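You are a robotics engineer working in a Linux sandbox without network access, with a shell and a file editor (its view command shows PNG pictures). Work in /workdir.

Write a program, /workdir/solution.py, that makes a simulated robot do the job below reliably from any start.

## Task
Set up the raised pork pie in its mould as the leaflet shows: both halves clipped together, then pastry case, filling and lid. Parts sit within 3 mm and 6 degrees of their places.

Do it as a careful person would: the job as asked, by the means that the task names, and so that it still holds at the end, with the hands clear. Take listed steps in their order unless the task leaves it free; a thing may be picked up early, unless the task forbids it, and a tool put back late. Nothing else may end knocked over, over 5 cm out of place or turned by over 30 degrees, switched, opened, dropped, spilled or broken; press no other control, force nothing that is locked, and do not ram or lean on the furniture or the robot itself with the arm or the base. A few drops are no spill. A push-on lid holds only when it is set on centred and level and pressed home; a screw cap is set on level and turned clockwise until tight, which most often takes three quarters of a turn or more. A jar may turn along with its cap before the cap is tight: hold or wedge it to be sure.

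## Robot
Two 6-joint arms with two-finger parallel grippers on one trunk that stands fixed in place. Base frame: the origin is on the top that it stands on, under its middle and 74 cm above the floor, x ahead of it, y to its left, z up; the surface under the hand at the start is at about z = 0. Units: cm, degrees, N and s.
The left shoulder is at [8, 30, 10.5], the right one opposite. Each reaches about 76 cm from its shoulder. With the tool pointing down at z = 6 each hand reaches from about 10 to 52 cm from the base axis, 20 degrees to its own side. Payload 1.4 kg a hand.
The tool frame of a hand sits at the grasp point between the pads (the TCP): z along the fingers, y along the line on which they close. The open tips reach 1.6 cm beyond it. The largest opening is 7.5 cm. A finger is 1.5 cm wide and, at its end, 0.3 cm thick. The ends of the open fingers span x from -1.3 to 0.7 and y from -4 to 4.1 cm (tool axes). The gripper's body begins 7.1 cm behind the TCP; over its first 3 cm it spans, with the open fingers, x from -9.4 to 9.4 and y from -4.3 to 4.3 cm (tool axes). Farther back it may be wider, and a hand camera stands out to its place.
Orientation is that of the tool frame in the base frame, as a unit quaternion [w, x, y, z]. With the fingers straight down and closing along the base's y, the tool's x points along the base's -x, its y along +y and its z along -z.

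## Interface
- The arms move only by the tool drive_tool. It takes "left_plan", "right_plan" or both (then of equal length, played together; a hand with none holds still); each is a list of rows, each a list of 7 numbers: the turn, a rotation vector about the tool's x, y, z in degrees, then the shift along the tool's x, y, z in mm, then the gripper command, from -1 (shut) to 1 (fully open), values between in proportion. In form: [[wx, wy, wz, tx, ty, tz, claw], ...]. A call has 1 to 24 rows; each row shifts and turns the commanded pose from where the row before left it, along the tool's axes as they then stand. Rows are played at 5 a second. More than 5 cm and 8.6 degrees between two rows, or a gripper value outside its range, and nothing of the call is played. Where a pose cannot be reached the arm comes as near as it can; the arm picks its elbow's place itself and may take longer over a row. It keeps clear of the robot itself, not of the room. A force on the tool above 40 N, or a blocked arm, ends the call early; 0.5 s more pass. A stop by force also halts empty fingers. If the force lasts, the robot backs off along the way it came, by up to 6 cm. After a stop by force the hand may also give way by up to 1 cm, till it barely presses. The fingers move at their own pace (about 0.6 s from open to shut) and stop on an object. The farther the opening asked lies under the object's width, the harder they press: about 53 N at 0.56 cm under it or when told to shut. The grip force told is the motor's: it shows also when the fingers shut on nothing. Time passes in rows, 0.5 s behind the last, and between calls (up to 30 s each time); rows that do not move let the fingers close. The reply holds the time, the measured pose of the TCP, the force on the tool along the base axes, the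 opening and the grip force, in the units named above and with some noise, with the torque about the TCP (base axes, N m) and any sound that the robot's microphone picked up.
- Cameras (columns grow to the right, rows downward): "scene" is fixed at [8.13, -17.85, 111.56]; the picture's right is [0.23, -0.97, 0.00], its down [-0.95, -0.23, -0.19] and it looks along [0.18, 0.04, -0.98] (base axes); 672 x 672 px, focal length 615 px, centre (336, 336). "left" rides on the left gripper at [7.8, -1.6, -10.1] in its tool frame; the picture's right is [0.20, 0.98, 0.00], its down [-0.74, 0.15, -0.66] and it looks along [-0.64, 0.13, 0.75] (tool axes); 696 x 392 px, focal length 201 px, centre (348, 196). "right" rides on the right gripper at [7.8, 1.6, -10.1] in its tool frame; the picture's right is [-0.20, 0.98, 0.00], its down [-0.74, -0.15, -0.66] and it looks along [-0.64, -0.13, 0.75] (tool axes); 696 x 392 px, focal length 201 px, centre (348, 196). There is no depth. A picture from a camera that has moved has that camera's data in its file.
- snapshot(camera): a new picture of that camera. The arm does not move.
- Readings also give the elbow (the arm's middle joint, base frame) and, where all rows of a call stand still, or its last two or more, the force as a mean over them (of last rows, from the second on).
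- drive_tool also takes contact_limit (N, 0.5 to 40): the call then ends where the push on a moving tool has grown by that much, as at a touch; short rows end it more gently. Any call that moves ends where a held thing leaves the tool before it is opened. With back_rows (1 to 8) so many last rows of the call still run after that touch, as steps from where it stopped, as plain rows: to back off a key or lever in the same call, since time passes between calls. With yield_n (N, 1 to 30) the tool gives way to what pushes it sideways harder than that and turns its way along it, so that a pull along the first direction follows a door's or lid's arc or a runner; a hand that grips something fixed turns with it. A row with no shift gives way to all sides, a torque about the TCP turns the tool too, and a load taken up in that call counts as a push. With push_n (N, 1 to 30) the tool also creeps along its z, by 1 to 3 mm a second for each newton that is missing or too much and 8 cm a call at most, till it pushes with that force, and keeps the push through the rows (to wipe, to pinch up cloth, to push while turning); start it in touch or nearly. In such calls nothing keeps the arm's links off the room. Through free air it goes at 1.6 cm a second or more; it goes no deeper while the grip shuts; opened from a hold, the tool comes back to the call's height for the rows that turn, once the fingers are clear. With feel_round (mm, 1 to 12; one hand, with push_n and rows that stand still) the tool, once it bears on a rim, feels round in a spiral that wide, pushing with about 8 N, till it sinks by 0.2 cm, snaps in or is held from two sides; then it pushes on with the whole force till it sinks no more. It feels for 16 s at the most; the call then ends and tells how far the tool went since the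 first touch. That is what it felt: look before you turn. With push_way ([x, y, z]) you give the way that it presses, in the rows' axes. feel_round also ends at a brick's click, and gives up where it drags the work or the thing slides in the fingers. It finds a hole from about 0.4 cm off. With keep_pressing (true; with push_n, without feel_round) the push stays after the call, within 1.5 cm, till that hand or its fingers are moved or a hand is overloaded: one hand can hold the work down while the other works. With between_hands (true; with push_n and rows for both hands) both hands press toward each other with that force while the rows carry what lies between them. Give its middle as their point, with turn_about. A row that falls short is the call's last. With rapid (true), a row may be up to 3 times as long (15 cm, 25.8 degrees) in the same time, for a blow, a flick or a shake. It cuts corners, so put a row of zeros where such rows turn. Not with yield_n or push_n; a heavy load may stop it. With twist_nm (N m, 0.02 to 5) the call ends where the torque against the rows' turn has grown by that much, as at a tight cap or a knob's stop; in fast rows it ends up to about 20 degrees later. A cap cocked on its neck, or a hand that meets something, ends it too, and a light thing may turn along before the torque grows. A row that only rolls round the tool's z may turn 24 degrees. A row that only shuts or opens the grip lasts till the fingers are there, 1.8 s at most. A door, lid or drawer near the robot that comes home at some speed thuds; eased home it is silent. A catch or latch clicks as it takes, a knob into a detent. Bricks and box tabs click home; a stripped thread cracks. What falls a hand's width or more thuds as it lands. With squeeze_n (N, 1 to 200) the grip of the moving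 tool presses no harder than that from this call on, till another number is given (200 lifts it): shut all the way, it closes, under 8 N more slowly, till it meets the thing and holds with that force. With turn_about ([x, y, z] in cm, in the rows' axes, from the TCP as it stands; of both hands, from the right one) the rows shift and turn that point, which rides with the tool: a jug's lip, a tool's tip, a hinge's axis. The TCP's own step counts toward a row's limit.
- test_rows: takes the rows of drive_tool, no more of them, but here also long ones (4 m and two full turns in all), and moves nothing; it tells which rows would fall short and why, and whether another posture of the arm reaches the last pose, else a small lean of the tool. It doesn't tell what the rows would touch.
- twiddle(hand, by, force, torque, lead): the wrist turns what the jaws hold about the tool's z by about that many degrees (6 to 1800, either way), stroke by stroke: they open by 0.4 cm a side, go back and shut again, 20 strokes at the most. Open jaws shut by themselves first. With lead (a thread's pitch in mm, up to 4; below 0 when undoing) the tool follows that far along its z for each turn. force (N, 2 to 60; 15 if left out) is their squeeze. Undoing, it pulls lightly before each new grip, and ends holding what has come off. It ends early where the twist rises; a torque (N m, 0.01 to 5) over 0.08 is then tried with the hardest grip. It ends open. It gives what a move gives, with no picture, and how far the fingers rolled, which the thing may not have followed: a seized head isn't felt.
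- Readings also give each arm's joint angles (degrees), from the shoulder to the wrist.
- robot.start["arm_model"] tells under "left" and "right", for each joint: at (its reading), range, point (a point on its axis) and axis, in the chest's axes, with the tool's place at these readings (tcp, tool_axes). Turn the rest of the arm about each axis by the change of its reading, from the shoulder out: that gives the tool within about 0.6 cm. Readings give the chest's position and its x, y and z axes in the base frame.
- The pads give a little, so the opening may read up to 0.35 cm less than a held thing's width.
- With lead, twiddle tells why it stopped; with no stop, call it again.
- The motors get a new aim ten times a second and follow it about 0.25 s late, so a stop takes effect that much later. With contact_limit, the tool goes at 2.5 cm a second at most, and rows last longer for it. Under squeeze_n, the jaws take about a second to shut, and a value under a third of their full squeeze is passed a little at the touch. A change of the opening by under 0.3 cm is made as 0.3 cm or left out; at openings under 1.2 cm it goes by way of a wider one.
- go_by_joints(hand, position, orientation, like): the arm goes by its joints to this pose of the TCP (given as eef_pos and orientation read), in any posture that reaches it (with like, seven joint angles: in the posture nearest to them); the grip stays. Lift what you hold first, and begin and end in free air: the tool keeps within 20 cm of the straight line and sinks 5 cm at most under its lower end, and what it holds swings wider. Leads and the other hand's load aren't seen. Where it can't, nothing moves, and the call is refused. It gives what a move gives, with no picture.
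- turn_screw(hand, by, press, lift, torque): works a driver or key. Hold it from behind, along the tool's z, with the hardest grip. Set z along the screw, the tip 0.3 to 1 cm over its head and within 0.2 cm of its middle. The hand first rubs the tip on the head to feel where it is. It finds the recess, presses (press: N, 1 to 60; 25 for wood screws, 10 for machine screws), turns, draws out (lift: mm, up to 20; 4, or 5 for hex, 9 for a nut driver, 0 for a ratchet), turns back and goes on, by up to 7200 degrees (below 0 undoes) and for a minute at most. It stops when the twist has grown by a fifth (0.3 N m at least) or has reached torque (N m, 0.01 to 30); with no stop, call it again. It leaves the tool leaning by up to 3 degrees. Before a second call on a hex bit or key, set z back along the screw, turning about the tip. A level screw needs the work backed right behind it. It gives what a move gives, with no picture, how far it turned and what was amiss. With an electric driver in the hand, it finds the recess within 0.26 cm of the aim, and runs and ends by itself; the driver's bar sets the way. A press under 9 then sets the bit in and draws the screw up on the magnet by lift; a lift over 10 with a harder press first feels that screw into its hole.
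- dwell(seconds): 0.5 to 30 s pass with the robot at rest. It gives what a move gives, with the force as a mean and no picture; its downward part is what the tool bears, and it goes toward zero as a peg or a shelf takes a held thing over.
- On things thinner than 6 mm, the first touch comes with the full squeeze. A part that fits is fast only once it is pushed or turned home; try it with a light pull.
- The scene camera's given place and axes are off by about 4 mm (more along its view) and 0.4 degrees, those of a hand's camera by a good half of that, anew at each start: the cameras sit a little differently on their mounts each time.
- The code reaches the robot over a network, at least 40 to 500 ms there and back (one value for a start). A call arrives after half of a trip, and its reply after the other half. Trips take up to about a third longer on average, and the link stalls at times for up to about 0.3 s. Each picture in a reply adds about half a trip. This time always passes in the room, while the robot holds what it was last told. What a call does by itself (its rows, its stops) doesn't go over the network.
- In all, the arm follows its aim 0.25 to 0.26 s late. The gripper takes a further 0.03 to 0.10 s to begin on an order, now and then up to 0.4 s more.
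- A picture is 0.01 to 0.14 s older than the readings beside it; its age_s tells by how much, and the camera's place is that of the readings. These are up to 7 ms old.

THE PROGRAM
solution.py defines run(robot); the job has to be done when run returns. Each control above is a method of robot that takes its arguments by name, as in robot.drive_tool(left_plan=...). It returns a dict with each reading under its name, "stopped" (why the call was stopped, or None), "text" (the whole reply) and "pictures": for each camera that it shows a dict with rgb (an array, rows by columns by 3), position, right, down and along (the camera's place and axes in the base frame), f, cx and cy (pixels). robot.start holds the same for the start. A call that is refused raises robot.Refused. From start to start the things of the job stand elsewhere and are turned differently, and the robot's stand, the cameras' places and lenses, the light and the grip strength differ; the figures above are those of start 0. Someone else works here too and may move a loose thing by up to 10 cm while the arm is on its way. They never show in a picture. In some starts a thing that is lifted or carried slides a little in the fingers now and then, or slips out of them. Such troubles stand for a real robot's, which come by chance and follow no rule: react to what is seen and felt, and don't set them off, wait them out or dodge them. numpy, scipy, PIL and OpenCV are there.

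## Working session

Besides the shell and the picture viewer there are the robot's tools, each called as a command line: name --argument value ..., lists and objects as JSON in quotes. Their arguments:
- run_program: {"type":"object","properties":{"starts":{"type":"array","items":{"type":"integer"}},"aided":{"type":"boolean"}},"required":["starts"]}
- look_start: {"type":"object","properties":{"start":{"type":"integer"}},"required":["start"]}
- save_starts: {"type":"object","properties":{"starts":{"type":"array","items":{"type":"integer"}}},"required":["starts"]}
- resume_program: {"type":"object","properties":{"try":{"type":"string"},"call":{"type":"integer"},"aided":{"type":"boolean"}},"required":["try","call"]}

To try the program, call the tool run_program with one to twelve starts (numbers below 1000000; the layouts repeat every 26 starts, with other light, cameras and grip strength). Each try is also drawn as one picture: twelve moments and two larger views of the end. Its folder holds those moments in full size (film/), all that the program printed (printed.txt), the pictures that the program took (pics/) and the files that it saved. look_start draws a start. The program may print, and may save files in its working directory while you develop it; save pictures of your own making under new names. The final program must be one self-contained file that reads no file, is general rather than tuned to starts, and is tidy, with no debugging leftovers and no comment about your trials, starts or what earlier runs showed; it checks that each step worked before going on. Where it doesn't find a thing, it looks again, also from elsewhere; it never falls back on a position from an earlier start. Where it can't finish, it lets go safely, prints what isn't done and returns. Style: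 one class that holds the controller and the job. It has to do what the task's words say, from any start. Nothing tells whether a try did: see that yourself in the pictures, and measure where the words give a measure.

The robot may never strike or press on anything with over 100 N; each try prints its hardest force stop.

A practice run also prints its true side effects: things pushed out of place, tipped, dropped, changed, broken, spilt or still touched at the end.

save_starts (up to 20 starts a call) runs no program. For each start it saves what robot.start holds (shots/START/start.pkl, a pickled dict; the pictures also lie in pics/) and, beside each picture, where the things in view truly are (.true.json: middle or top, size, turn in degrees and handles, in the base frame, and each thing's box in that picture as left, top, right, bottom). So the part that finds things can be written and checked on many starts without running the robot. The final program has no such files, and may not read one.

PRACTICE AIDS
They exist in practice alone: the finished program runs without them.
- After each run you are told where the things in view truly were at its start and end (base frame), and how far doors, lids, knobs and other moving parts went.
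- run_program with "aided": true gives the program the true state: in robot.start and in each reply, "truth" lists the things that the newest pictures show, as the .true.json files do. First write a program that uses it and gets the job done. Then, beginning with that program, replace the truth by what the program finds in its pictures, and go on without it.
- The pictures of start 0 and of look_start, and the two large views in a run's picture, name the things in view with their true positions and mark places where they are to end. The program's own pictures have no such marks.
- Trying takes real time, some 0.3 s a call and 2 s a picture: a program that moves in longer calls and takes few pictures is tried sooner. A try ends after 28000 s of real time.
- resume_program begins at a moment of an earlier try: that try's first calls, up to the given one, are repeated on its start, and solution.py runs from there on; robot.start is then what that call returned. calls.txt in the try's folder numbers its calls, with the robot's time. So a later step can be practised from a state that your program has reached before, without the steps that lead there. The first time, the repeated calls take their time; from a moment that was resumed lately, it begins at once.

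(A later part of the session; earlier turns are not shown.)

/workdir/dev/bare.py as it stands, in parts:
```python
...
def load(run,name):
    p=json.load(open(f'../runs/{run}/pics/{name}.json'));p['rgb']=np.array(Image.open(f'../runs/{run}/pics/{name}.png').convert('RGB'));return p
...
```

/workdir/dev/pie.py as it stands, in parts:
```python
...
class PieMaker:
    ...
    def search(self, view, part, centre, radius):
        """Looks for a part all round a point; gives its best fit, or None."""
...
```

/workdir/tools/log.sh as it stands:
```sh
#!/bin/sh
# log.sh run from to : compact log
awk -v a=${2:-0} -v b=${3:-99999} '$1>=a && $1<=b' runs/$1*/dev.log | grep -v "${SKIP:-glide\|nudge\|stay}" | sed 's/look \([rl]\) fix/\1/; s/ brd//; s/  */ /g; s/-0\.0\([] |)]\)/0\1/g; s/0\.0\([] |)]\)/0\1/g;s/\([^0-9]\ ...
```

```bash
cd /workdir; SKIP="stay\|glide" W=150 tools/log.sh 042_start110 245 335
```

```text
247 stock
247 take filling right 2.8 [-.49 .00 4.20|0 -20 0] [ 26. -16. 133. 54. -18. -63.]
250 r .42 .64
250 inspect filling .63 [21.44 -9.74 1.50|0 0 179.4] e(.1 .1 0 -1 0/0)
250 take filling right 2.8 [-.49 .00 4.20|0 -20 0] [ 26. -16. 133. 54. -18. -62.]
252 r .08 .60 filling .04/1.0[21.44 -9.74 179.4] e(-1.8 2.4 0 0 0/0)
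252 SETBACK the pork filling is not where it was
256 stock
256 take filling right 1.0 [-.54 .00 4.18|0 -10 0] aside [ 25. -10. 128. 57. -9. -64.]
259 r .14 .74
259 inspect filling .64 [23.79 -7.83 1.50|0 0 178.4] e(.1 0 0 -1 0/0)
259 take filling right 1.0 [-.54 .00 4.18|0 -10 0] aside [ 25. -10. 128. 57. -9. -62.]
261 r .11 .59 filling .70/1.0[23.79 -7.84 178.8] e(.1 0 0 -0 0/0)
263 r .01 .62 filling .68/1.0[23.76 -7.85 178.3] e(0 0 0 -1 0/0)
264 r .00 .62 filling .68/1.0[23.76 -7.85 178.4] e(0 0 0 -1 0/0)
265 fingers 0 -> 4.39 6.9 N
267 r .18 .61 held .66 at [23.99 -7.79 2.77|.2 -1.4 179.2] e(0 0 -.1 -0 1/0) Fz-1.9
270 r .30 .91 held .62 at [14.63 8.96 2.48|.5 .5 131.0] e(0 0 0 -0 1/1) Fz-1.1
272 r .05 .89 held .63 at [14.89 9.09 .90|.3 0 130.7] e(0 0 0 -1 0/0) Fz-.8
273 nudge J2 .75(+.06) J3 .00(+.61) J4 .00(-.49)
274 fingers 5.74 -> 5.68 0 N
278 stock
278 take filling right 3.4 [-.45 .00 4.18|0 -30 0] [ 23. 14. 107. 30. -8. -15.]
281 r .32 .88
281 inspect filling .55 [15.05 8.94 1.50|0 0 130.7] e(0 -.1 0 -0 0/0)
281 take filling right 3.4 [-.45 .00 4.18|0 -30 0] [ 23. 14. 106. 31. -9. -15.]
283 r .02 .89 filling .63/1.0[15.07 8.94 130.4] e(0 -.1 0 -1 0/0)
285 r .11 .91 filling .55/1.0[15.10 8.91 130.2] e(0 -.1 0 -1 0/0)
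286 r .01 .91 filling .55/1.0[15.10 8.90 130.1] e(0 -.1 0 -1 0/0)
287 fingers 0 -> 4.39 6.7 N
289 r .12 .81 held .45 at [15.32 8.59 2.34|-1.8 0 130.2] e(0 -.1 0 -1 1/1) Fz-1.6
293 r .06 .92 held .65 at [.09 .00 7.94|.1 .3 -179.2] e(-.1 -.1 .1 -0 0/1) Fz-1.4 base .72/.3[-.10 -.02 -.1] base .72/.3[-.10 -.02 -.1] half .54/.4[.0
295 r .04 .92 held .66 at [.07 .01 6.49|0 .7 -179.5] e(0 -.2 .1 -1 0/1) Fz-.5 base .66/.4[-.10 -.02 -.2] base .66/.4[-.10 -.02 -.2] half .53/.4[.01 -.
296 nudge J2 -.55(+.08) J3 .00(+.23) J4 .00(-.17) J5 -.26(-.09)
297 nudge J3 -.25(+.32) J4 .00(-.29) J5 .00(+.35)
298 r .04 .92 held .66 at [-.08 -.01 6.82|-1.0 1.2 -179.2] e(0 -.1 .1 -0 1/1) Fz-.2 base .68/.3[-.10 -.01 -.3] base .68/.3[-.10 -.01 -.3] half .55/.4[
299 nudge J2 1.57(-.66) J3 .00(+.31) J4 .00(-.25)
300 r .03 .91 held .58 at [-.02 -.05 6.04|.1 0 -179.6] e(-.1 -.1 .1 -1 0/1) Fz-.4 base .65/.4[-.10 -.00 -.1] base .65/.4[-.10 -.00 -.1] half .52/.4[-.
301 nudge J2 -.98(-.39) J4 .00(+.26)
302 r .05 .92 held .65 at [.01 -.11 6.89|-1.1 1.5 -179.4] e(0 -.1 .1 -0 1/1) Fz-1.1 base .69/.3[-.09 -.01 -.1] base .69/.3[-.09 -.01 -.1] half .56/.4[
303 nudge J2 1.67(-.75)
304 r .05 .91 held .60 at [.08 -.17 6.21|.1 .3 -179.7] e(-.1 -.2 .1 -1 0/1) Fz-1.2 base .67/.4[-.09 -.02 0] base .67/.4[-.09 -.02 0] half .50/.4[-.01 
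305 nudge J2 -.98(-.72)
306 r .10 .91 held .61 at [-.00 -.08 7.49|-2.0 2.1 -179.3] e(0 -.1 .1 -0 2/1) Fz-.7 base .73/.3[-.09 .00 -.2] base .73/.3[-.09 .00 -.2] half .57/.4[-.
308 r .04 .92 held .67 at [-.07 .05 7.28|-1.6 2.2 -179.8] e(-.1 -.2 .1 -1 2/1) Fz-1.4 base .70/.3[-.11 -.01 -.1] base .70/.3[-.11 -.01 -.1] half .57/.
309 nudge J2 .55(-.10) J3 .00(-.46) J4 .00(+.38) J5 -.30(+.19)
310 nudge J2 .39(-.26) J4 .00(-.21)
311 nudge J2 .32(-.17) J3 .00(+.18) J6 .73(+.14)
312 r .02 .91 held .66 at [-.17 .02 6.93|1.1 -.9 179.6] e(-.1 -.2 .1 -0 1/1) Fz-.6 base .68/.3[-.09 -.01 -.1] base .68/.3[-.09 -.01 -.1] half .55/.4[-
313 nudge J2 1.71(-.06) J5 .00(+.17)
314 r .03 .91 held .50 at [-.26 -.01 5.79|-.9 1.0 179.9] e(-.1 0 .1 -0 1/3) Fz-.3 base .64/.4[-.09 -.01 -.2] base .64/.4[-.09 -.01 -.2] half .53/.4[-.
316 r .10 .91 held .42 at [-.14 -.00 3.88|.4 0 -179.5] e(0 -.2 .2 -0 0/6) Fz.2 base .57/.4[-.02 -.04 .1] base .57/.4[-.02 -.04 .1] half .53/.4[-.00 -.
317 nudge J2 -.44(+.39) J6 .00(-.23)
318 r .03 .91 held .46 at [-.12 -.04 3.93|.3 -.4 -179.6] e(0 -.2 .2 -1 0/6) Fz-1.5 base .60/.4[-.00 -.04 .2] base .60/.4[-.00 -.04 .2] half .57/.4[.00
319 nudge J2 -.38(+.42) J6 .00(-.19)
320 r .05 .91 held .46 at [-.18 .03 3.98|.1 .1 -179.3] e(0 -.1 .2 -0 0/6) Fz-2.3 base .58/.4[.03 -.03 .1] base .58/.4[.03 -.03 .1] half .56/.4[.00 -.1
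321 nudge J2 -.32(+.40)
322 r .10 .90 held .48 at [-.15 .02 3.94|.1 0 -179.2] e(0 -.2 .2 -0 0/6) Fz-1.5 base .58/.4[.03 -.03 .2] base .58/.4[.03 -.03 .2] half .54/.4[.00 -.14
323 nudge J1 .00(-.17) J2 -.37(+.34)
324 r .07 .90 held .46 at [-.15 -.01 3.93|.1 -.4 -179.3] e(0 -.1 .3 -0 0/6) Fz-1.2 base .56/.4[.08 -.01 .1] base .56/.4[.08 -.01 .1] half .54/.4[.00 -
325 nudge J2 -.39(+.28)
326 r .04 .92 held .44 at [-.16 .02 3.98|0 -.1 -179.3] e(0 -.1 .2 -0 0/6) Fz-1.4 base .60/.4[.08 -.02 .1] base .60/.4[.08 -.02 .1] half .56/.4[-.00 -.
327 fingers 5.74 -> 5.68 0 N
329 r .17 .91 base .73/.2[.08 .00 -.3] e(0 -.1 -.2 -0 0/0)
329 inspect filling .87 [-.50 .05 2.65|0 0 -178.3] e(0 .2 0 -0 0/0)
329 unmoved half s.57 [-.13 -.13 .30|0 0 -178.0]
329 unmoved half s.54 [-.14 .20 .30|.1 0 -1.6]
329 unmoved clip s.48 [5.90 .01 .30|0 0 -.4]
329 unmoved clip s.72 [-6.24 -.02 .30|0 -.2 178.3]
329 SEATED filling True s.57 .58 2.0 [-.58 .04 1.20|0 .2 -178.0] TRUE hal(-.1 -.05 0 -1/0) hal(-.1 .15 0 -1/0) cli(.05 -.1 0 -1/0) cli(-.05 .1 0 -1/0)
332 stock
332 take lid right 2.1 [.25 -.43 3.20|20.9 -12.1 118.6] [ 24. -1. 122. 39. -2. -5.]
335 r .17 .89
335 inspect lid .56 [19.95 -.51 2.30|0 0 -.2] e(0 0 0 -0 0/0)
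335 take lid right 2.1 [.25 -.43 3.20|20.9 -12.1 118.6] [ 24. -1. 121. 39. -2. -5.]
```

```bash
cd /workdir; cat > /tmp/t4.py <<'EOF'
import re,glob,pickle,sys
import numpy as np
R=[]
for d in sorted(glob.glob('runs/04[02]*')):
    L=open(d+'/dev.log').read().split('\n');st,calls=pickle.load(open(d+'/calls.pkl','rb'))
    for i,l in enumerate(L):
        m=re.search(r'nudge (?:J1 0.00\S+ )?J2 ([01]\.\d+|2\.\d+)\((\S+)\)',l)
        if not m or float(m.group(1))<.8 or re.search(r'J[3456] -?(0\.[1-9]|[1-9])',l):continue
        k=int(l.split()[0])-1;side=[q for q in calls[k][1] if q.endswith('_plan')][0][:-5]
        j=k-1
        while calls[j][0]!='drive_tool':j-=1
        f=np.array(calls[k][2][side+'_force'])-calls[j][2][side+'_force']
        prev=[x for x in L[max(0,i-6):i] if 'held' in x]
        z=re.search(r'at \[\S+ \S+ (\S+)\|',prev[-1]).group(1) if prev else '?'
        seg=[x for x in L[:i] if ' take ' in x][-1].split()[2]
        R.append((seg,z,float(m.group(2)),f[2],d[5:],k+1,float(m.group(1))))
    del calls
for kind in('half','clip','case','filling','lid'):
    for hi in (0,1):
        r=sorted([x for x in R if x[0]==kind and x[1]!='?' and (float(x[1])>3)==hi],key=lambda x:x[2])
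        print(kind,'high' if hi else 'low',' '.join('%.2f:%+.1f'%(x[2],x[3]) for x in r))
EOF
python3 /tmp/t4.py
```

```text
half low -2.59:+3.2 -2.18:+5.1 -1.09:+2.0 -1.05:+1.7 -0.95:+1.7 -0.89:+1.1 -0.83:+5.3 -0.83:+0.5 -0.75:+3.4 -0.74:+0.6 -0.73:+0.4 -0.72:+0.3 -0.69:+1.9 -0.65:+1.6 -0.64:-0.2 -0.57:+2.9 -0.57:+1.3 -0.56:+1.6 -0.53:+0.0 -0.53:-0.1 -0.47:+2.6 -0.45:+2.3 -0.45:+0.7 -0.39:+1.8 -0.38:+2.1 -0.31:+0.8 -0.30:+0.6 -0.28:+2.1 -0.11:+1.6 -0.08:-1.0
half high 
clip low -1.19:+3.7 -0.98:+1.1 -0.93:+0.0 -0.86:+4.1 -0.59:-1.8 -0.50:+0.5 -0.47:-0.3 -0.42:+0.2 -0.18:+0.2 -0.09:+1.5 0.00:+1.5 0.03:-0.2 0.20:+0.7
clip high -0.98:+0.8 -0.94:+0.8 -0.78:+0.3 -0.73:+0.2 -0.56:+1.3 -0.48:+0.4 -0.35:-0.6 -0.29:+0.7 -0.22:+0.6 -0.19:-1.6 -0.19:+1.1 -0.16:-0.9 -0.16:-2.0 -0.14:-0.6 -0.14:+0.6 -0.14:-0.8 -0.12:-0.1 -0.06:+0.1 0.04:+0.1 0.05:-0.2 0.05:-1.2 0.07:-0.3 0.07:-0.6 0.12:+0.0 0.13:-0.5 0.22:+0.3
case low 
case high -0.69:-1.1 -0.67:+0.0 -0.57:+0.6 -0.48:+0.5 -0.25:+0.5 -0.23:-0.4 -0.13:-0.4 -0.11:+0.1 -0.07:+0.2
filling low -0.24:+0.4
filling high -0.75:-0.1 -0.66:-0.2 -0.65:-0.3 -0.63:-0.5 -0.54:-1.2 -0.42:+2.3 -0.39:-1.5 -0.28:-0.3 -0.06:+0.3 -0.05:+0.2 0.06:-0.2 0.08:-0.5 0.24:+0.7
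lid low 
lid high -0.55:+1.3 -0.53:+0.3 -0.51:-2.3 -0.32:-0.6 -0.25:+0.0 -0.19:+1.0 -0.19:+0.9 -0.09:+0.4
```

```bash
cd /workdir; grep -H "SEATED filling\|SEATED lid True" runs/03[12]*/dev.log runs/04[02]*/dev.log | sed 's/  */ /g; s/runs.//; s/.dev.log//' | python3 -c "
import sys,re
for l in sys.stdin:
    print(l.split()[0],l.split()[2],*re.findall(r's0\.\d+|\[\S+ \S+',l)[:2],*re.findall(r'cas\(.*?\)|fil\(.*?\)',l))"
```

```text
031_start113:309 filling s0.57 [0.01 -0.06 cas(-0.1 0.1 0.0 -2/0) fil(0.1 -0.1 0.1 2/0)
031_start113:370 lid s0.46 [0.09 0.01 cas(0 0.1 0.0 -2/0)
031_start119:364 filling s0.44 [-0.30 0.14 cas(-0.2 0.2 0.0 0/0) fil(-0.2 0.1 0.1 2/0)
031_start119:401 lid s0.48 [-0.14 0.17 cas(-0.2 0.1 0.0 0/0) fil(-0.2 0.1 0.1 2/0)
031_start121:293 filling s0.57 [-0.04 -0.10 cas(0 0.1 0.0 -1/0) fil(0.1 -0.1 0.1 1/0)
031_start121:328 lid s0.45 [-0.01 0.15 cas(0 0.1 0.0 -1/0) fil(0.1 -0.1 0.1 1/0)
031_start122:419 filling s0.48 [0.15 0.08 cas(0 0.1 0.0 1/0) fil(0.1 0.1 0.1 -2/0)
031_start122:451 lid s0.52 [0.03 -0.01 cas(0 0.1 0.0 1/0) fil(0.1 0.1 0.1 -2/0)
031_start123:377 filling s0.59 [0.13 -0.25 cas(0.1 -0.1 0.0 0/0) fil(0.2 -0.2 0.1 1/0)
031_start123:411 lid s0.54 [0.11 0.04 cas(0.1 -0.1 0.0 0/0) fil(0.2 -0.2 0.1 1/0)
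031_start124:288 filling s0.39 [-0.11 0.01 cas(0 0.1 0.0 -1/0) fil(0 0 0.1 1/0)
031_start124:319 lid s0.51 [0.03 0.05 cas(0 0.1 0.0 -1/0) fil(0 0 0.1 1/0)
032_start104:241 filling s0.53 [-0.05 -0.22 cas(0 -0.1 0.0 0/0) fil(0 -0.3 0.1 1/0)
032_start104:276 lid s0.51 [0.09 -0.04 cas(0 -0.1 0.0 0/0) fil(0.1 -0.2 0.1 1/0)
032_start105:360 filling s0.49 [-0.33 -0.22 cas(-0.1 -0.1 0.0 0/0) fil(-0.2 -0.2 0.1 0/0)
032_start105:394 lid s0.50 [-0.06 -0.00 cas(-0.1 -0.1 0.0 0/0) fil(-0.2 -0.2 0.1 0/0)
032_start126:238 filling s0.51 [-0.31 -0.08 cas(-0.2 0 0.0 1/0) fil(-0.2 -0.1 0.1 1/0)
032_start126:290 lid s0.50 [0.00 0.06 cas(-0.2 0 0.0 1/0) fil(-0.2 -0.1 0.1 1/0)
032_start127:348 filling s0.42 [0.14 -0.18 cas(0 -0.1 0.0 0/0) fil(0 -0.2 0.1 0/0)
032_start127:388 lid s0.48 [0.03 0.01 cas(0 -0.1 0.0 0/0) fil(0 -0.2 0.1 0/0)
040_start108:255 filling s0.52 [0.09 -0.09 cas(0 0 0.0 -1/0) fil(0 -0.1 0.1 -4/0)
040_start108:288 lid s0.55 [-0.01 -0.01 cas(0 0 0.0 -1/0) fil(0 -0.1 0.1 -4/0)
040_start115:305 filling s0.48 [-0.05 -0.09 cas(-0.1 0 0.0 -1/0) fil(0 -0.1 0.1 0/0)
040_start115:352 lid s0.54 [0.06 0.01 cas(-0.1 0 0.0 -1/0) fil(0 -0.1 0.1 0/0)
040_start125:591 filling s0.33 [-0.39 -0.02 cas(-0.1 0 0.0 -1/0) fil(-0.2 0 0.1 0/0)
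040_start125:647 lid s0.38 [0.04 -0.01 cas(-0.1 -0.1 0.0 -1/0) fil(-0.3 -0.01 0.1 0/0)
040_start129:316 filling s0.33 [0.19 -0.15 cas(0 -0.1 0.0 0/0) fil(0.1 -0.2 0.1 -1/0)
040_start129:361 lid s0.48 [0.02 0.03 cas(0 -0.1 0.0 0/0) fil(0.2 -0.1 0.1 0/0)
042_start110:329 filling s0.57 [-0.58 0.04 cas(-0.2 0.1 0.0 1/0) fil(-0.4 0 0.1 2/0)
042_start110:384 lid s0.50 [-0.13 0.01 cas(-0.2 0.1 0.0 1/0)
042_start111:288 filling s0.52 [-0.10 -0.06 cas(0 0 0.0 1/0) fil(0 -0.1 0.1 0/0)
042_start111:333 lid s0.43 [-0.01 0.05 cas(0 0 0.0 1/0) fil(0 -0.1 0.1 0/0)
042_start112:285 filling s0.32 [0.14 -0.33 cas(0 -0.1 0.0 0/0) fil(0 -0.3 0.1 1/0)
042_start112:332 lid s0.45 [-0.02 -0.03 cas(-0.1 0 0.0 0/0) fil(0 -0.2 0.1 1/0)
042_start125:468 filling s0.40 [-0.17 0.00 cas(0 0.1 0.0 0/0) fil(0 0 0.1 1/0)
042_start125:528 lid s0.42 [-0.04 0.07 cas(0 0.1 0.0 0/0) fil(0 0 0.1 1/0)
042_start128:299 filling s0.31 [0.20 -0.05 cas(0 0 0.0 0/0) fil(0.1 0 0.1 0/0)
042_start128:335 lid s0.42 [0.04 -0.05 cas(0 0 0.0 0/0) fil(0 0 0.1 0/0)
```

```bash
cd /workdir; cat dev/x_rel.py dev/x.json; cat dev/t_rel.py; for r in 033 034 035 036 037 038 039; do echo "== $r"; head -c 700 runs/${r}_start104/printed.txt; done
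```

```text
import sys,json
sys.path.insert(0,'/workdir/dev')
from dbg import true_on_base
def run(robot):
    q=json.load(open('/workdir/dev/x.json'));cfg=q.pop(0);json.dump(q,open('/workdir/dev/x.json','w'));side=cfg.get('side','right')
    def show(r):print(r[side+'_gripper_width'],r[side+'_grasp_force'],r[side+'_eef_pos'],r['stopped'],true_on_base(robot.snapshot(camera=side).get('truth')))
    for mv,o,rows,kw in cfg['steps']:
        show(robot.drive_tool(**{side+'_plan':[[x/rows for x in mv or [0]*6]+[o/3.75-1]]*rows+[[0]*6+[o/3.75-1]]*2},**kw))
[]"""true place of filling/case/lid just before and after release"""
import sys,pickle,glob,re
from dbg import *
for d in sorted(glob.glob('/workdir/runs/0[2-9]*')):
    try:L=open(d+'/dev.log').read().split('\n')
    except Exception:continue
    hits=[(i,l) for i,l in enumerate(L) if 'SEATED' in l and sys.argv[1] in l.split('TRUE')[0]]
    if not hits:continue
    st,calls=pickle.load(open(d+'/calls.pkl','rb'))
    for i,l in hits:
        c=int(l.split()[0]);b=[x for x in L[:i] if ' held ' in x][-1];c0=int(b.split()[0])
        f=lambda c:' '.join(x+')' for x in true_on_base(calls[c-1][2].get('truth')).split(') ') if x[:3] in sys.argv[2:])
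        print(d[14:],re.search(r'at (\[.*?\])',b).group(1),f(c0),'->',f(c))
== 033
hal(0 -0.05 0.0 0/0) hal(0 0.05 0.0 0/0) cli(-0.05 -0.1 0.0 0/0) cli(0.05 -0.1 0.0 0/0) cas(0 0.1 0.0 0/0) fil(0 -0.1 2.9 0/1)
4.8 4.8 0.1 [34.06, -27.53, 9.97] None hal(0 -0.05 0.0 0/0) hal(0 0.05 0.0 0/0) cli(-0.05 -0.1 0.0 0/0) cli(0.05 -0.1 0.0 0/0) cas(0 -0.1 0.0 0/0) fil(0 -0.3 0.1 1/0)
5.74 5.7 0.0 [34.05, -27.49, 9.96] None hal(0 -0.05 0.0 0/0) hal(0 0.05 0.0 0/0) cli(-0.05 -0.1 0.0 0/0) cli(0.05 -0.1 0.0 0/0) cas(0 -0.1 0.0 0/0) fil(0 -0.3 0.1 1/0)
== 034
{'move': [2.5, 0, 0, 0, 0, 0]}
4.4 6.4 [33.86, -27.51, 9.81] [-0.066, 0.706, -0.703, -0.053] None cas(0 0 0.0 -1/0) fil(0 -0.2 2.9 0/1)
5.7 0.0 [33.86, -27.55, 9.97] [-0.069, 0.707, -0.702, -0.051] None cas(0 0 0.0 -1/0) fil(0 -0.1 0.1 0/0)
== 035
{'move': [-2.5, 0, 0, 0, 0, 0]}
4.4 6.4 [33.85, -27.56, 9.86] [-0.039, 0.708, -0.701, -0.075] None cas(0 -0.1 0.0 0/0) fil(0.1 -0.3 2.9 1/3)
5.7 0.1 [33.87, -27.54, 9.87] [-0.039, 0.708, -0.701, -0.075] None cas(0 -0.2 0.0 0/0) fil(0 -0.4 0.1 0/0)
== 036
{'move': [0, 2.5, 0, 0, 0, 0]}
4.4 6.7 [34.01, -27.47, 9.84] [-0.042, 0.711, -0.7, -0.052] None cas(0 0 0.0 -1/0) fil(0.1 -0.1 2.8 1/2)
5.7 0.1 [33.96, -27.47, 9.84] [-0.041, 0.71, -0.701, -0.053] None cas(0 0 0.0 -1/0) fil(0.2 -0.1 0.1 1/0)
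== 037
{'move': [0, 0, 0, -1, 0, 7]}
4.4 6.7 [33.9, -27.41, 9.29] [-0.053, 0.708, -0.701, -0.064] None cas(0 0 -0.1 -1/0) fil(0 -0.2 2.2 0/1)
5.7 0.0 [33.87, -27.42, 9.33] [-0.051, 0.709, -0.701, -0.062] None cas(0 0 -0.1 0/0) fil(0.1 0.2 -0.1 -1/0)
== 038
7.4 0.1 [34.04, -27.54, 9.97] None hal(0 -0.05 0.0 0/0) hal(0 0.05 0.0 0/0) cli(-0.05 -0.1 0.0 0/0) cli(0.05 -0.1 0.0 0/0) cas(0 -0.1 0.0 0/0) fil(0 -0.3 0.1 1/0)
7.4 0.0 [33.92, -27.53, 9.32] None hal(0 -0.05 0.0 0/0) hal(0 0.05 0.0 0/0) cli(-0.05 -0.1 0.0 0/0) cli(0.05 -0.1 0.0 0/0) cas(0 -0.1 0.0 0/0) fil(0 -0.3 0.1 1/0)
0.0 27.2 [33.93, -27.56, 9.35] None hal(0 -0.05 0.0 0/0) hal(0 0.05 0.0 0/0) cli(-0.05 -0.1 0.0 0/0) cli(0.05 -0.1 0.0 0/0) cas(0 -0.1 0.0 0/0) fil(0 -0.2 0.1 1/0)
7.38 0.0 [34.1, -27.51, 9.44] None hal(0 -0.05 0.0 0/0) hal(0 0.05 0.0 0/0) cli(-0.05 -0.1 0.0 0/0) cli(0.05 -0.1 0.0 0/0) cas(0 -0.1 0.0 0/0) fil(0 -0.2 0.1 1/0)
== 039
7.4 0.1 [34.04, -27.54, 9.97] None hal(0 -0.05 0.0 0/0) hal(0 0.05 0.0 0/0) cli(-0.05 -0.1 0.0 0/0) cli(0.05 -0.1 0.0 0/0) cas(0 -0.1 0.0 0/0) fil(0 -0.3 0.1 1/0)
7.4 0.0 [33.81, -27.57, 8.83] None hal(0 -0.05 0.0 0/0) hal(0 0.05 0.0 0/0) cli(-0.05 -0.1 0.0 0/0) cli(0.05 -0.1 0.0 0/0) cas(0 -0.1 0.0 0/0) fil(0 -0.3 0.1 1/0)
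5.5 5.5 [33.86, -27.59, 8.81] None hal(0 -0.15 0.0 0/0) hal(0 0.05 0.0 0/0) cli(-0.05 -0.1 0.0 0/0) cli(0.05 -0.1 0.0 0/0) cas(0 -0.2 0.0 0/0) fil(0 -0.2 0.1 0/0)
7.4 0.1 [33.85, -27.58, 8.81] None hal(0 -0.15 0.0 0/0) hal(0 0.05 0.0 0/0) cli(-0.05 -0.1 0.0 0/0) cli(0.05 -0.1 0.0 0/0) cas(0 -0.2 0.0 0/0) fil(0 -0.2 0.1 0/0)
```

```bash
cd /workdir; SKIP="stay\|glide\|unmoved" W=135 tools/log.sh 042_start112 250 286
```

```text
250 r .12 .86 held .49 at [.00 -.26 5.62|-1.2 0 .3] e(.1 .1 .1 0 1/1) Fz-1.4 base .75/.6[-.03 -.02 -.2] base .75/.6[-.03 -.02 -.2] half
252 r .04 .85 held .52 at [.11 -.38 4.01|-.2 0 .3] e(0 -.1 0 0 0/0) Fz-1.8 base .68/.6[-.03 -.02 -.2] base .68/.6[-.03 -.02 -.2] half .
253 nudge J4 -.68(+.48) J5 -.40(+.13) J6 .27(+.01)
254 r .04 .85 held .56 at [-.01 -.25 4.02|.2 .2 -.4] e(0 0 0 -0 0/0) Fz-.2 base .71/.6[-.01 .00 .2] base .71/.6[-.01 .00 .2] half .32/.
255 nudge J4 -.57(+.37) J5 -.07(+.03) J6 -.42(+.08)
256 r .01 .84 held .58 at [-.03 -.20 4.02|.3 .3 .2] e(0 0 0 0 0/0) Fz-.5 base .70/.6[-.00 -.01 0] base .70/.6[-.00 -.01 0] half .34/.4[
257 nudge J4 -.39(+.22) J5 .02(-.03) J6 .17(+.04)
258 r .02 .85 held .58 at [-.03 -.15 4.01|.4 .3 0] e(0 0 0 -0 0/1) Fz-1.8 base .71/.6[-.01 -.02 0] base .71/.6[-.01 -.02 0] half .35/.4
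259 nudge J4 -.31(+.09) J5 .03(+.03) J6 -.04(+.25)
260 r .02 .85 held .55 at [-.09 .06 4.06|1.1 .2 -.2] e(0 .1 0 -0 1/1) Fz-1.6 base .71/.6[-.02 -.02 0] base .71/.6[-.02 -.02 0] half .32
261 nudge J3 .00(+.20) J4 .06(-.22) J5 .24(-.16) J6 -.25(+.24)
262 r .01 .86 held .56 at [-.05 .01 4.00|.9 .2 -.1] e(0 0 0 -0 1/1) Fz-1.1 base .71/.6[-.02 -.01 0] base .71/.6[-.02 -.01 0] half .33/.
263 fingers 5.74 -> 5.73 0 N
265 r .06 .86 base .76/.6[.04 -.02 -.1] e(0 0 -.1 -0 0/0)
265 inspect filling .62 [.12 -.44 2.68|0 -.1 .6] e(0 -.1 -.1 -0 0/0)
266 fingers 7.5 -> 7.5 .1 N
268 r .22 .88 base .63/.6[.06 .02 .1] base .63/.6[.06 .02 .1] half .32/.4[-.02 -.04 .7] half .43/.2[.02 -.10 -179.1] case .63/.7[-.00 -
269 nudge J2 .53(+.08) J4 -.35(-.13) J5 .39(-.29) J6 .00(+.15)
270 r .05 .88 base .68/.7[.09 .05 .1] base .68/.7[.09 .05 .1] half .32/.4[-.01 -.02 .8] half .42/.2[.02 -.11 -179.1] case .63/.7[-.01 -
271 nudge J5 .31(-.27) J6 -.92(-.18)
272 r .03 .87 base .66/.6[.11 .04 .2] base .66/.6[.11 .04 .2] half .38/.4[.00 .02 .8] half .41/.2[.01 -.11 -179.1] case .63/.7[-.01 -.2
273 fingers 0 -> 6.66 3.5 N
274 fingers 7.5 -> 7.47 0 N
276 r .09 .86 base .76/.6[.04 -.00 0] e(0 0 -.1 0 0/0)
276 inspect filling .63 [.17 -.30 2.68|0 -.1 1.0] e(0 -.1 -.1 -0 0/0)
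277 fingers 7.5 -> 7.47 .1 N
279 r .07 .88 base .69/.6[.05 -.02 .2] base .69/.6[.05 -.02 .2] half .46/.5[.01 .03 .8] half .41/.2[.02 -.11 -179.0] case .65/.7[.00 -.
280 nudge J4 .21(+.04)
281 r .06 .89 base .68/.6[.00 -.03 .2] base .68/.6[.00 -.03 .2] half .45/.4[.01 .03 .8] half .44/.2[.03 -.10 -179.0] case .63/.7[.01 -.
282 fingers 0 -> 6.63 8.7 N
283 fingers 7.5 -> 7.5 .1 N
285 r .08 .85 base .76/.6[.01 -.03 0] e(0 0 -.1 0 0/0)
285 inspect filling .62 [.15 -.35 2.68|0 -.1 1.2] e(0 -.1 -.1 0 0/0)
285 DOUBT moved half s.54 [-.16 .19 .30|0 0 -172.7]
285 SEATED filling True s.32 .35 1.2 [.14 -.33 1.20|0 0 1.2] TRUE hal(.1 -.05 0 0/0) hal(0 -.05 0 0/0) cli(.15 -.1 0 0/0) cli(-.05 -.1 
```

```bash
cd /workdir; cd dev; sed -i "s#runs/0\[2-9\]\*#runs/0[3-9]*#" t_rel.py; OMP_NUM_THREADS=1 timeout 550 python3 t_rel.py filling cas fil
```

```text
031_start113 [0.08 -0.13 3.78|0.1 -0.7 -178.9] cas(-0.1 0 0.0 -2/0) fil(0.1 -0.1 2.5 2/1)) -> cas(-0.1 0.1 0.0 -2/0) fil(0.1 -0.1 0.1 2/0))
031_start119 [0.00 0.03 4.24|0.8 -0.1 179.7] cas(-0.2 0.1 0.0 -1/0) fil(-0.1 0.1 3.0 1/1)) -> cas(-0.2 0.2 0.0 0/0) fil(-0.2 0.1 0.1 2/0))
031_start121 [0.01 -0.02 4.01|-0.0 -0.2 -179.9] cas(-0.1 0.2 0.0 -2/0) fil(0 0 2.9 0/1)) -> cas(0 0.1 0.0 -1/0) fil(0.1 -0.1 0.1 1/0))
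031_start122 [-0.02 0.01 4.47|-0.1 2.1 -179.8] cas(0 0.1 0.0 1/0) fil(0 0 3.1 -1/1)) -> cas(0 0.1 0.0 1/0) fil(0.1 0.1 0.1 -2/0))
031_start123 [0.17 -0.06 4.04|0.6 -0.9 -180.0] cas(0.1 0 0.0 0/0) fil(0.2 -0.1 2.9 1/1)) -> cas(0.1 -0.1 0.0 0/0) fil(0.2 -0.2 0.1 1/0))
031_start124 [0.00 -0.00 3.94|-0.4 0.1 179.9] cas(0 0.1 0.0 -1/0) fil(0 0 2.6 1/1)) -> cas(0 0.1 0.0 -1/0) fil(0 0 0.1 1/0))
032_start104 [0.03 -0.08 4.01|0.4 -0.7 -179.9] cas(0 0.1 0.0 0/0) fil(0 -0.1 2.9 0/1)) -> cas(0 -0.1 0.0 0/0) fil(0 -0.3 0.1 1/0))
032_start105 [-0.22 -0.00 4.09|0.8 -0.5 179.9] cas(0 0 0.0 0/0) fil(-0.2 0 2.9 1/1)) -> cas(-0.1 -0.1 0.0 0/0) fil(-0.2 -0.2 0.1 0/0))
032_start126 [-0.05 0.07 4.20|-0.1 0.1 -179.9] cas(-0.1 0 0.0 1/0) fil(-0.1 0.1 3.0 1/1)) -> cas(-0.2 0 0.0 1/0) fil(-0.2 -0.1 0.1 1/0))
032_start127 [0.07 -0.02 3.85|0.5 0.6 179.4] cas(0 0 0.0 0/0) fil(0.1 0 2.5 0/1)) -> cas(0 -0.1 0.0 0/0) fil(0 -0.2 0.1 0/0))
040_start108 [0.09 -0.02 4.01|0.6 0.3 0.2] cas(-0.1 -0.1 0.0 0/0) fil(0 -0.1 2.8 0/1)) -> cas(0 0 0.0 -1/0) fil(0 -0.1 0.1 -4/0))
040_start115 [0.01 -0.09 3.84|-0.3 0.3 179.8] cas(-0.1 0 0.0 -1/0) fil(0 -0.1 2.6 0/0)) -> cas(-0.1 0 0.0 -1/0) fil(0 -0.1 0.1 0/0))
040_start125 [0.03 0.05 3.94|0.2 -0.0 -179.7] cas(0 0 0.0 -1/0) fil(-0.1 0.1 2.6 0/2)) -> cas(-0.1 0 0.0 -1/0) fil(-0.2 0 0.1 0/0))
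040_start129 [-0.07 -0.02 3.59|-0.4 -0.0 -0.2] cas(-0.1 -0.1 0.0 0/0) fil(0 -0.1 2.2 0/2)) -> cas(0 -0.1 0.0 0/0) fil(0.1 -0.2 0.1 -1/0))
042_start110 [-0.16 0.02 3.98|0.0 -0.1 -179.3] cas(-0.3 0 0.0 1/0) fil(-0.3 0 2.5 1/6)) -> cas(-0.2 0.1 0.0 1/0) fil(-0.4 0 0.1 2/0))
042_start111 [-0.02 0.05 3.94|-0.6 0.3 0.2] cas(0 0 0.0 1/0) fil(0 0.1 2.8 1/1)) -> cas(0 0 0.0 1/0) fil(0 -0.1 0.1 0/0))
042_start112 [-0.05 0.01 4.00|0.9 0.2 -0.1] cas(0 -0.2 0.0 0/0) fil(0 0 2.8 0/1)) -> cas(0 -0.1 0.0 0/0) fil(0 -0.3 0.1 1/0))
042_start125 [0.03 -0.04 3.76|0.3 -1.5 -179.7] cas(0 0 0.0 0/0) fil(0 0 2.5 1/1)) -> cas(0 0.1 0.0 0/0) fil(0 0 0.1 1/0))
042_start128 [0.00 -0.04 4.18|1.1 0.4 -0.1] cas(0 -0.1 0.0 0/0) fil(0 -0.1 3.0 0/0)) -> cas(0 0 0.0 0/0) fil(0.1 0 0.1 0/0))
```

```bash
cd /workdir; wc -l src/*.py; ls runs | tail -20; cat build.sh; cat dev/inject.json
```

```text
   214 src/a_geometry.py
   330 src/b_shapes.py
   274 src/c_vision.py
   505 src/d_see.py
   252 src/e_move.py
   222 src/f_plan.py
   422 src/g_job.py
  2219 total
033_start104
034_start104
035_start104
036_start104
037_start104
038_start104
039_start104
040_start106
040_start108
040_start111
040_start115
040_start125
040_start129
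041_start106
042_start106
042_start110
042_start111
042_start112
042_start125
042_start128
#!/bin/sh
cd /workdir/src && cat [a-z]_*.py > ../dev/pie.py
{}
```

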